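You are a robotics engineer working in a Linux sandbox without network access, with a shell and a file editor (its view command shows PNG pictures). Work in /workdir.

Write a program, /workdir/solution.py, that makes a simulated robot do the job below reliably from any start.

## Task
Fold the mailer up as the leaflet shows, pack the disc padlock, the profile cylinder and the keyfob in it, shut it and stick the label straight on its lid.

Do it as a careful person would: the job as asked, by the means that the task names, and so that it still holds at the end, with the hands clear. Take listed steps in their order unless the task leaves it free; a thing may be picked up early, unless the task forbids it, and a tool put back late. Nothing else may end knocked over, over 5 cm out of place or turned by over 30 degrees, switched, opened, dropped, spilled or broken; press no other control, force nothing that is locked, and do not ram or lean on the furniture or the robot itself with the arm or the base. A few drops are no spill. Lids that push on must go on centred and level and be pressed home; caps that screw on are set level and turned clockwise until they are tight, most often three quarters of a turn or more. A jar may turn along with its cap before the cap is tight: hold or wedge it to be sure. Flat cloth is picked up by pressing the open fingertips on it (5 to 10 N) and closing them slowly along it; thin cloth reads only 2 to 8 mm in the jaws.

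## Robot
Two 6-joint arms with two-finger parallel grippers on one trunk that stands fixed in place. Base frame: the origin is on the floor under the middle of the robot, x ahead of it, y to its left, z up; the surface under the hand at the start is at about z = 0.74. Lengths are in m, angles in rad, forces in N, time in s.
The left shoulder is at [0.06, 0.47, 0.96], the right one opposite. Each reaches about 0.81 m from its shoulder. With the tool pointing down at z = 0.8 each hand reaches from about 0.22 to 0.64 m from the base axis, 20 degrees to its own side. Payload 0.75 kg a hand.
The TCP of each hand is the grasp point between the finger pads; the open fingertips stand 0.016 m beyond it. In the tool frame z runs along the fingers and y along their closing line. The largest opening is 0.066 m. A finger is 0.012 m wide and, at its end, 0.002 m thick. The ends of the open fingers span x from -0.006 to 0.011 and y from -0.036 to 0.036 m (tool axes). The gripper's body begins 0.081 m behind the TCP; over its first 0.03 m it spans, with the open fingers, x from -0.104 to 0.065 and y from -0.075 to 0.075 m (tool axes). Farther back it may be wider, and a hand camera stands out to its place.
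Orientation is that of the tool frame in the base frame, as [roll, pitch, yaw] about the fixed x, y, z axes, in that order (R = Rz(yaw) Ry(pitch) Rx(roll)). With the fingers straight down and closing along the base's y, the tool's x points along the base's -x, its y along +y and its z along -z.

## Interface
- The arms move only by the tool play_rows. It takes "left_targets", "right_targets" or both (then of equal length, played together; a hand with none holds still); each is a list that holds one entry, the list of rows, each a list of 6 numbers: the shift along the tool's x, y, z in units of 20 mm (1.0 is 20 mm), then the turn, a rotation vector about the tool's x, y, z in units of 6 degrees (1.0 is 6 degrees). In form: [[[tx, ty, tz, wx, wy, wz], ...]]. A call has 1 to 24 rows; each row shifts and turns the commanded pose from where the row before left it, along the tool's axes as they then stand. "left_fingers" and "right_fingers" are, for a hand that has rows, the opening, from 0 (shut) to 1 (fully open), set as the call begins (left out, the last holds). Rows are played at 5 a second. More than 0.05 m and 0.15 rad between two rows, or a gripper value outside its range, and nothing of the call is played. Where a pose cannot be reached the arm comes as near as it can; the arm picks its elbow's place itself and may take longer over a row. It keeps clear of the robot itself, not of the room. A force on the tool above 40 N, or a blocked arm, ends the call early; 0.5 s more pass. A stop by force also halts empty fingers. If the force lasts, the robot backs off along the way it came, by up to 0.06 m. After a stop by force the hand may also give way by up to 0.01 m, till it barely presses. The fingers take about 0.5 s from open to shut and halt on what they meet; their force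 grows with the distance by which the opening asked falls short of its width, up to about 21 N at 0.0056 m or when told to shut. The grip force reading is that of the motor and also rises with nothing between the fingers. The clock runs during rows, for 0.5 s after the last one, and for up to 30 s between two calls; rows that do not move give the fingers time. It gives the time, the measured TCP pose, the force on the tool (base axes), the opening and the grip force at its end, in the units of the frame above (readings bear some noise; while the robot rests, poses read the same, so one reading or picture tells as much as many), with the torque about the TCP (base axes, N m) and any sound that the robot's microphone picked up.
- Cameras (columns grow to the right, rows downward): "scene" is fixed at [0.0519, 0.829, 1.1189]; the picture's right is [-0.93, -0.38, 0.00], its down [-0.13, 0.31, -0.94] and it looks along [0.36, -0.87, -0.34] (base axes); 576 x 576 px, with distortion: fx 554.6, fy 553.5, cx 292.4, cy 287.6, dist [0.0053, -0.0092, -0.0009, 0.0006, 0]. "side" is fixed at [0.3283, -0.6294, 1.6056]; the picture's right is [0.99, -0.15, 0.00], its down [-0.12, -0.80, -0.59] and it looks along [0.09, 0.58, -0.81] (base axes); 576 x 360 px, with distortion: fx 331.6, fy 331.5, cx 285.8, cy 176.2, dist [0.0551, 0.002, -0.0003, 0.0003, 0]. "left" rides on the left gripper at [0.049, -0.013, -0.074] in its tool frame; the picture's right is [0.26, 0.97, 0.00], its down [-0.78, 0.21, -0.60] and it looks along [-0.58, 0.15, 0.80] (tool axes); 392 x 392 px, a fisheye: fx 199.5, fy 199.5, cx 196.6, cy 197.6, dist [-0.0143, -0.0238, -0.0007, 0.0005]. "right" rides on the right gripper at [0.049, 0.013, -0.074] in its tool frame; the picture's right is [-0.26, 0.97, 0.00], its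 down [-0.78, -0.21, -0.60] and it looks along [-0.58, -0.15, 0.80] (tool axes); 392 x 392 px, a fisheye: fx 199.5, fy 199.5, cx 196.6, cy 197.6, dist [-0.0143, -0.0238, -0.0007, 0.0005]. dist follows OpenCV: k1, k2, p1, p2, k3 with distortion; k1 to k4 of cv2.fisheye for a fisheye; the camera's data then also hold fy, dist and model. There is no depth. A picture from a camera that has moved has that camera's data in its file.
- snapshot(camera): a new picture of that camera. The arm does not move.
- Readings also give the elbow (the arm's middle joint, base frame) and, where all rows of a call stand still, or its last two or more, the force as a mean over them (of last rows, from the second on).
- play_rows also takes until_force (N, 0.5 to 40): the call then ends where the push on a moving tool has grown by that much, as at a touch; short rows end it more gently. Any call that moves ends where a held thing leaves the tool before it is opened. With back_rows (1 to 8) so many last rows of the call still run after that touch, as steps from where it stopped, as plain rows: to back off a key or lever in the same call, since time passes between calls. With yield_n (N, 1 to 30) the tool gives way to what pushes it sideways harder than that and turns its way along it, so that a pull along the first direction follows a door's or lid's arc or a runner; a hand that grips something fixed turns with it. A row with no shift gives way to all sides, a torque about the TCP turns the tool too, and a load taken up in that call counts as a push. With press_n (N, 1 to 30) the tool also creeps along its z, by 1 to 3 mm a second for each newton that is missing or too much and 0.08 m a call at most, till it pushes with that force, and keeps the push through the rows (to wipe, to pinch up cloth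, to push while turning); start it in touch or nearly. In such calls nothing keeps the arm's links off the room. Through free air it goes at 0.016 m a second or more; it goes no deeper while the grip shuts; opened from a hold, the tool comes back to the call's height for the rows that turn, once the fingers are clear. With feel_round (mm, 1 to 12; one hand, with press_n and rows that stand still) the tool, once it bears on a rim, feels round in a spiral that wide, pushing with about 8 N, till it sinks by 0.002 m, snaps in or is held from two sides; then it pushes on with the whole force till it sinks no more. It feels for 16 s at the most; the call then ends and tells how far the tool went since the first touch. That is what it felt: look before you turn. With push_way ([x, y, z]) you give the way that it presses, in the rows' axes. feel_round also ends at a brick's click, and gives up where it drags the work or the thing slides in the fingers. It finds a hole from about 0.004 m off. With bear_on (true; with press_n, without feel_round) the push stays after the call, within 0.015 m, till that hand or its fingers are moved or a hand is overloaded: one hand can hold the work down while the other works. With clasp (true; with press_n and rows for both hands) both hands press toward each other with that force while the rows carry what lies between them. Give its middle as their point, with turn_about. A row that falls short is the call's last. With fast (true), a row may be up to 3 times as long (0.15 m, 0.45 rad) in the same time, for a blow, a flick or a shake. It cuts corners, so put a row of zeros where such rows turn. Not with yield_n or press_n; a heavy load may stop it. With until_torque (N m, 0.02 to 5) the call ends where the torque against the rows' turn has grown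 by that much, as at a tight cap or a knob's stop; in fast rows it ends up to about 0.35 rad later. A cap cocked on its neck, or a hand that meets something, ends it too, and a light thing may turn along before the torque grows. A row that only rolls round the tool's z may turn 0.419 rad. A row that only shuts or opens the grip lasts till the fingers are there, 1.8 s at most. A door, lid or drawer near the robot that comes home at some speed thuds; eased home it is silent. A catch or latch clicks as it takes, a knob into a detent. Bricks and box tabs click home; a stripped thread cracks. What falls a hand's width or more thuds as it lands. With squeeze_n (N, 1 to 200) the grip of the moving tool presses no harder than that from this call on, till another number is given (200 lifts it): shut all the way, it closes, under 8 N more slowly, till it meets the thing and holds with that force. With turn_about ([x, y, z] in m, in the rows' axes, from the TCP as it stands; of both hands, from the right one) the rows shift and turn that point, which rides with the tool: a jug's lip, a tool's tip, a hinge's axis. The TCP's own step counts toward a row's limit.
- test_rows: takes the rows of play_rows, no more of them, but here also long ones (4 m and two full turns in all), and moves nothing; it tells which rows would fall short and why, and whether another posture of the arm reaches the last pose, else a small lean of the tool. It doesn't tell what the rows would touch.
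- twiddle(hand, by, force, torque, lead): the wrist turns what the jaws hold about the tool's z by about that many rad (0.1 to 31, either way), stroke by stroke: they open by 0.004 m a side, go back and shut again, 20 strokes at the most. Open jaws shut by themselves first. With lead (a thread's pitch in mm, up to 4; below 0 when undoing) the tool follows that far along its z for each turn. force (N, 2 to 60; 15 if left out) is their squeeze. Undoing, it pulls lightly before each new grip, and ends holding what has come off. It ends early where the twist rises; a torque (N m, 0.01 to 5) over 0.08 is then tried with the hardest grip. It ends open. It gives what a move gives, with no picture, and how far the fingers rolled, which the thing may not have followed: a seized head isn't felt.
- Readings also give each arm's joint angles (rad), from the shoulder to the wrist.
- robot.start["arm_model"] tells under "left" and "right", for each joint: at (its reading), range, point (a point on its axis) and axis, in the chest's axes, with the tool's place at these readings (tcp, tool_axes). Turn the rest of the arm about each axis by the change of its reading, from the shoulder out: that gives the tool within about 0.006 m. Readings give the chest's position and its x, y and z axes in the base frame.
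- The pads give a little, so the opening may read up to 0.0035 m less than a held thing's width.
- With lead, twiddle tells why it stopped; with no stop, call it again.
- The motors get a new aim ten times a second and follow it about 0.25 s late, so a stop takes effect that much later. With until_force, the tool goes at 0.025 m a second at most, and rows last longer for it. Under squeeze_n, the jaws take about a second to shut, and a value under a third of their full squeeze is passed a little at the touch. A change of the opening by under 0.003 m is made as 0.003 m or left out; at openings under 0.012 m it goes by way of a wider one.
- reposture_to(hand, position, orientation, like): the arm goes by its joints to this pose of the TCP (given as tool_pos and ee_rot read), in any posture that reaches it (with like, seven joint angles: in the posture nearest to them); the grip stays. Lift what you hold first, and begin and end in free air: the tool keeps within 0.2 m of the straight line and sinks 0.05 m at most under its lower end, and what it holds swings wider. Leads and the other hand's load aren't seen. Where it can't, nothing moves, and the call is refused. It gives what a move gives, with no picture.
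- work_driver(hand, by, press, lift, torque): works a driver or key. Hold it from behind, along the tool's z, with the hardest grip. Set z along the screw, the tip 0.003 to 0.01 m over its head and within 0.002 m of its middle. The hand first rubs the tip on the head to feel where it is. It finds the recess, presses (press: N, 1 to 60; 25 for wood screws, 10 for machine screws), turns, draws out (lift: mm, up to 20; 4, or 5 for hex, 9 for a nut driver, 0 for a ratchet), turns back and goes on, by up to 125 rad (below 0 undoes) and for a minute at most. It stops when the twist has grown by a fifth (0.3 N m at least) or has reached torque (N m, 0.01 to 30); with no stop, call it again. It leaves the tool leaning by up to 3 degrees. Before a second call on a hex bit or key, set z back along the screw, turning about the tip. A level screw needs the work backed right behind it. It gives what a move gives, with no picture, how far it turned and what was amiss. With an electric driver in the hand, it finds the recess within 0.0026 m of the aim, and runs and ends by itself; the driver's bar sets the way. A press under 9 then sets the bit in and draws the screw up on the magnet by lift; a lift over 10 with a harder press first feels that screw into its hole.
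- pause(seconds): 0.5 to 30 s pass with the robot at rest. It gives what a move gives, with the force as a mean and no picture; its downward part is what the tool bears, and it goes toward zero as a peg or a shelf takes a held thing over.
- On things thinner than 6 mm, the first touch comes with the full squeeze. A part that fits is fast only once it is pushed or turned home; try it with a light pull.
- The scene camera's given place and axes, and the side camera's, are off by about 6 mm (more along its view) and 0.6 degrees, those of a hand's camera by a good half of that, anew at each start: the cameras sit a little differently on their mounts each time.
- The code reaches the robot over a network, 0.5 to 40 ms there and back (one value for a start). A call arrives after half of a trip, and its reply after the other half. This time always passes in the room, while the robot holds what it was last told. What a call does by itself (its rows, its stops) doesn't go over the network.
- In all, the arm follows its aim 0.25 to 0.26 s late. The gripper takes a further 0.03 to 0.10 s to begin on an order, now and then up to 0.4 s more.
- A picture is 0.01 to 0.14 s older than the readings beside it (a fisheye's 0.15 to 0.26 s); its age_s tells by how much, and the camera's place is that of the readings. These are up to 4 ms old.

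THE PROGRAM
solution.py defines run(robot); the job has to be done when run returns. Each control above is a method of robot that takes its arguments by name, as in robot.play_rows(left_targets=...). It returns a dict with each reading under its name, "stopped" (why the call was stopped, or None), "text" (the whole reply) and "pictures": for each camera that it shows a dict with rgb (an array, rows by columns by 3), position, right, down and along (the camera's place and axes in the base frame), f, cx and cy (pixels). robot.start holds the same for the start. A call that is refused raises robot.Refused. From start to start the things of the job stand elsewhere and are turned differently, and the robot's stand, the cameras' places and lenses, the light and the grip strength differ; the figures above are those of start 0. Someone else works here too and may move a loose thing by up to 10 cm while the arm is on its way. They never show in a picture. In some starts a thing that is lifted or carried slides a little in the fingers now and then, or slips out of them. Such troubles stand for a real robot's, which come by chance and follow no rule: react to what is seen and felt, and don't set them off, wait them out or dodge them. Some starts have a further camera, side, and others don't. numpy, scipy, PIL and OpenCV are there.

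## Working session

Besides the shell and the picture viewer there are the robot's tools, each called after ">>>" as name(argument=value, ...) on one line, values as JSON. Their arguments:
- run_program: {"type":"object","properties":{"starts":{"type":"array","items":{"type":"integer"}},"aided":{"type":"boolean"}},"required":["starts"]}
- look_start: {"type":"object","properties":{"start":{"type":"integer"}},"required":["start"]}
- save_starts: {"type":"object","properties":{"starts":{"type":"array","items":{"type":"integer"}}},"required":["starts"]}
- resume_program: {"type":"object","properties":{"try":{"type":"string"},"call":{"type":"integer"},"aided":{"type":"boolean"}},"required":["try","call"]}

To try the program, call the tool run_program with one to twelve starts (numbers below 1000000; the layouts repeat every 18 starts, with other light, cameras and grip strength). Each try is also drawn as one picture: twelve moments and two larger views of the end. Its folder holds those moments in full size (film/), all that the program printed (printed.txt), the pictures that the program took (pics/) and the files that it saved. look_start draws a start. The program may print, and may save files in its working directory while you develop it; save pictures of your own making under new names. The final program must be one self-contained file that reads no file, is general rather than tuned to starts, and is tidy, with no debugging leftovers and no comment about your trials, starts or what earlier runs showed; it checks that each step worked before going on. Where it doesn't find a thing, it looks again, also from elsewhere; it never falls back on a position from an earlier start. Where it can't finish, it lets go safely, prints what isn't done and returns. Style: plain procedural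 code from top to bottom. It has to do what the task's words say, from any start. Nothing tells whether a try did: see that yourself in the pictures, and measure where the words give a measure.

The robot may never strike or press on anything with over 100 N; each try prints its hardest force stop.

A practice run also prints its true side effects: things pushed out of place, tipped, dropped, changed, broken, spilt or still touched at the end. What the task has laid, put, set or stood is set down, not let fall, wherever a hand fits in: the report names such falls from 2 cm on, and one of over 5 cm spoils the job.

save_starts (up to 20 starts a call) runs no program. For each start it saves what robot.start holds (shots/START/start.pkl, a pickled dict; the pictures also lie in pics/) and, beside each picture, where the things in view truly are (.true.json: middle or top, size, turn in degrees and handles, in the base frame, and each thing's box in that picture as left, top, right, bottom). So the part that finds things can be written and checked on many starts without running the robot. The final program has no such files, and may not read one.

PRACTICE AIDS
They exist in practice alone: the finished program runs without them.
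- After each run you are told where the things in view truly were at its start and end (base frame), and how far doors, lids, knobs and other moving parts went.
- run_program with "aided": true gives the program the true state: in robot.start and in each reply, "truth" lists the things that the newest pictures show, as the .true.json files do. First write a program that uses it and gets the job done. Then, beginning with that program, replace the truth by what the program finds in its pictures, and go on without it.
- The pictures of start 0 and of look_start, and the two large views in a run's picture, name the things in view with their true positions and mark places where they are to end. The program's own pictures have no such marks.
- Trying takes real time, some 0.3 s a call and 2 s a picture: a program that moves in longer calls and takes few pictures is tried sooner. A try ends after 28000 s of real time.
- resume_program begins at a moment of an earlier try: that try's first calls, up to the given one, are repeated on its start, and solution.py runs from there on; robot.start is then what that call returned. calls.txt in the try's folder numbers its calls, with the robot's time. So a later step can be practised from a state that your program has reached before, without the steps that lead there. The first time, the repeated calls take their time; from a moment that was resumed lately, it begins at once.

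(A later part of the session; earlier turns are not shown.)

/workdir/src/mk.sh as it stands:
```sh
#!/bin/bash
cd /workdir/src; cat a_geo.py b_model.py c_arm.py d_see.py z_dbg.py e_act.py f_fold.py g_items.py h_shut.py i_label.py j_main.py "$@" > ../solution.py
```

View /workdir/v/a.png

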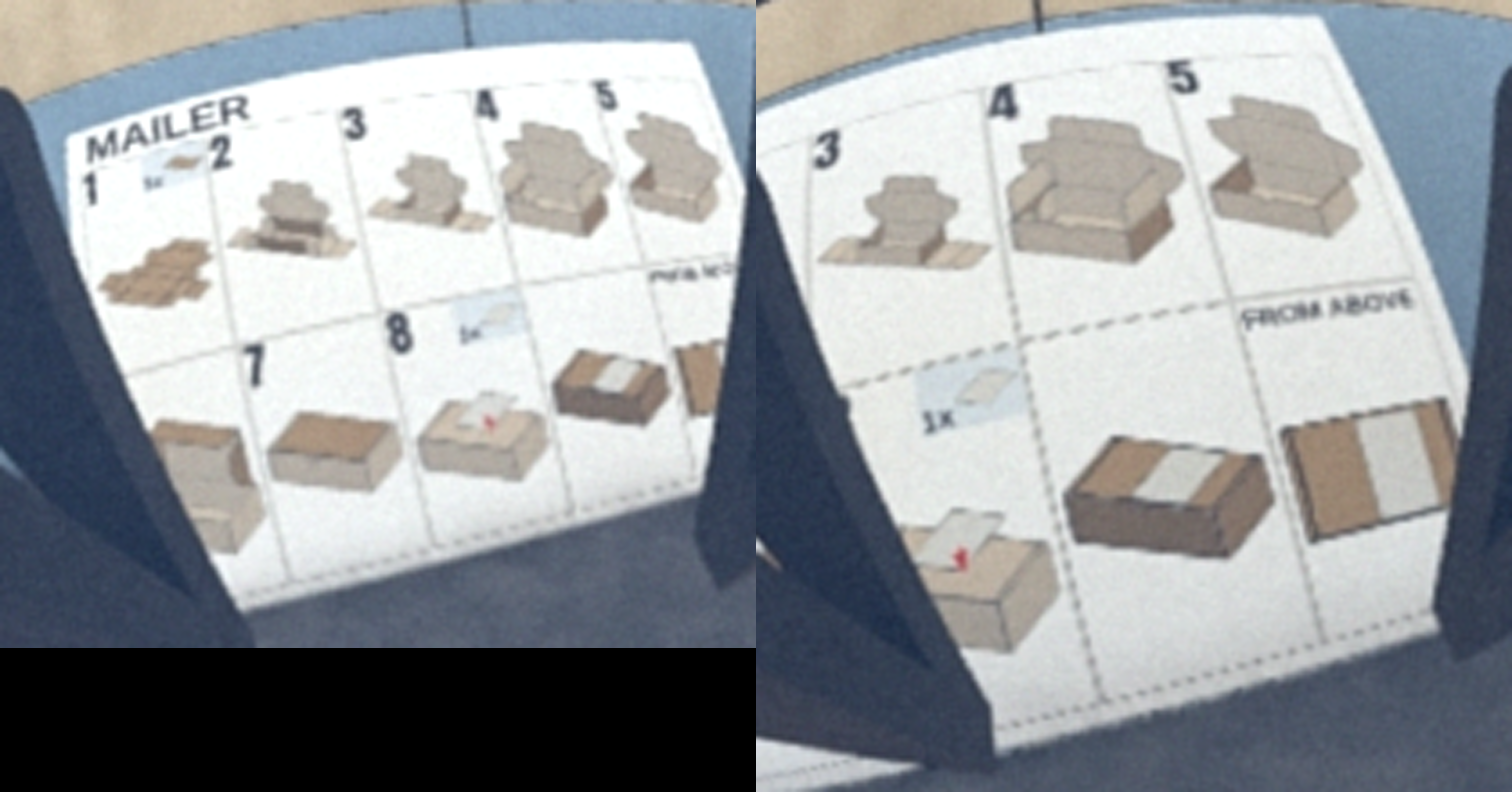

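```bash
cd /workdir/src; ./mk.sh; seq 0 17 | xargs -P2 -I{} sh -c 'python3 fake.py {} > /tmp/dry{}.txt 2>&1'; grep "UNREACH\|LIMIT\|Stopped\|Error\|STRETCH\|SINGULAR" /tmp/dry*.txt; cat /tmp/dry*.txt | grep "REPOSE" | awk '{$1=""; print $2,$3,$4,$5,$6}' | sort | uniq -c | sort -rn | head
```

```text
/tmp/dry15.txt:   475.8 NEAR LIMIT/JUMP right [ -38. -196.   64.] [0.86 0.37 2.08 0.8  0.22 0.25] [ 0.04 -0.02 -0.03 -0.47 -0.02  0.5 ]
```

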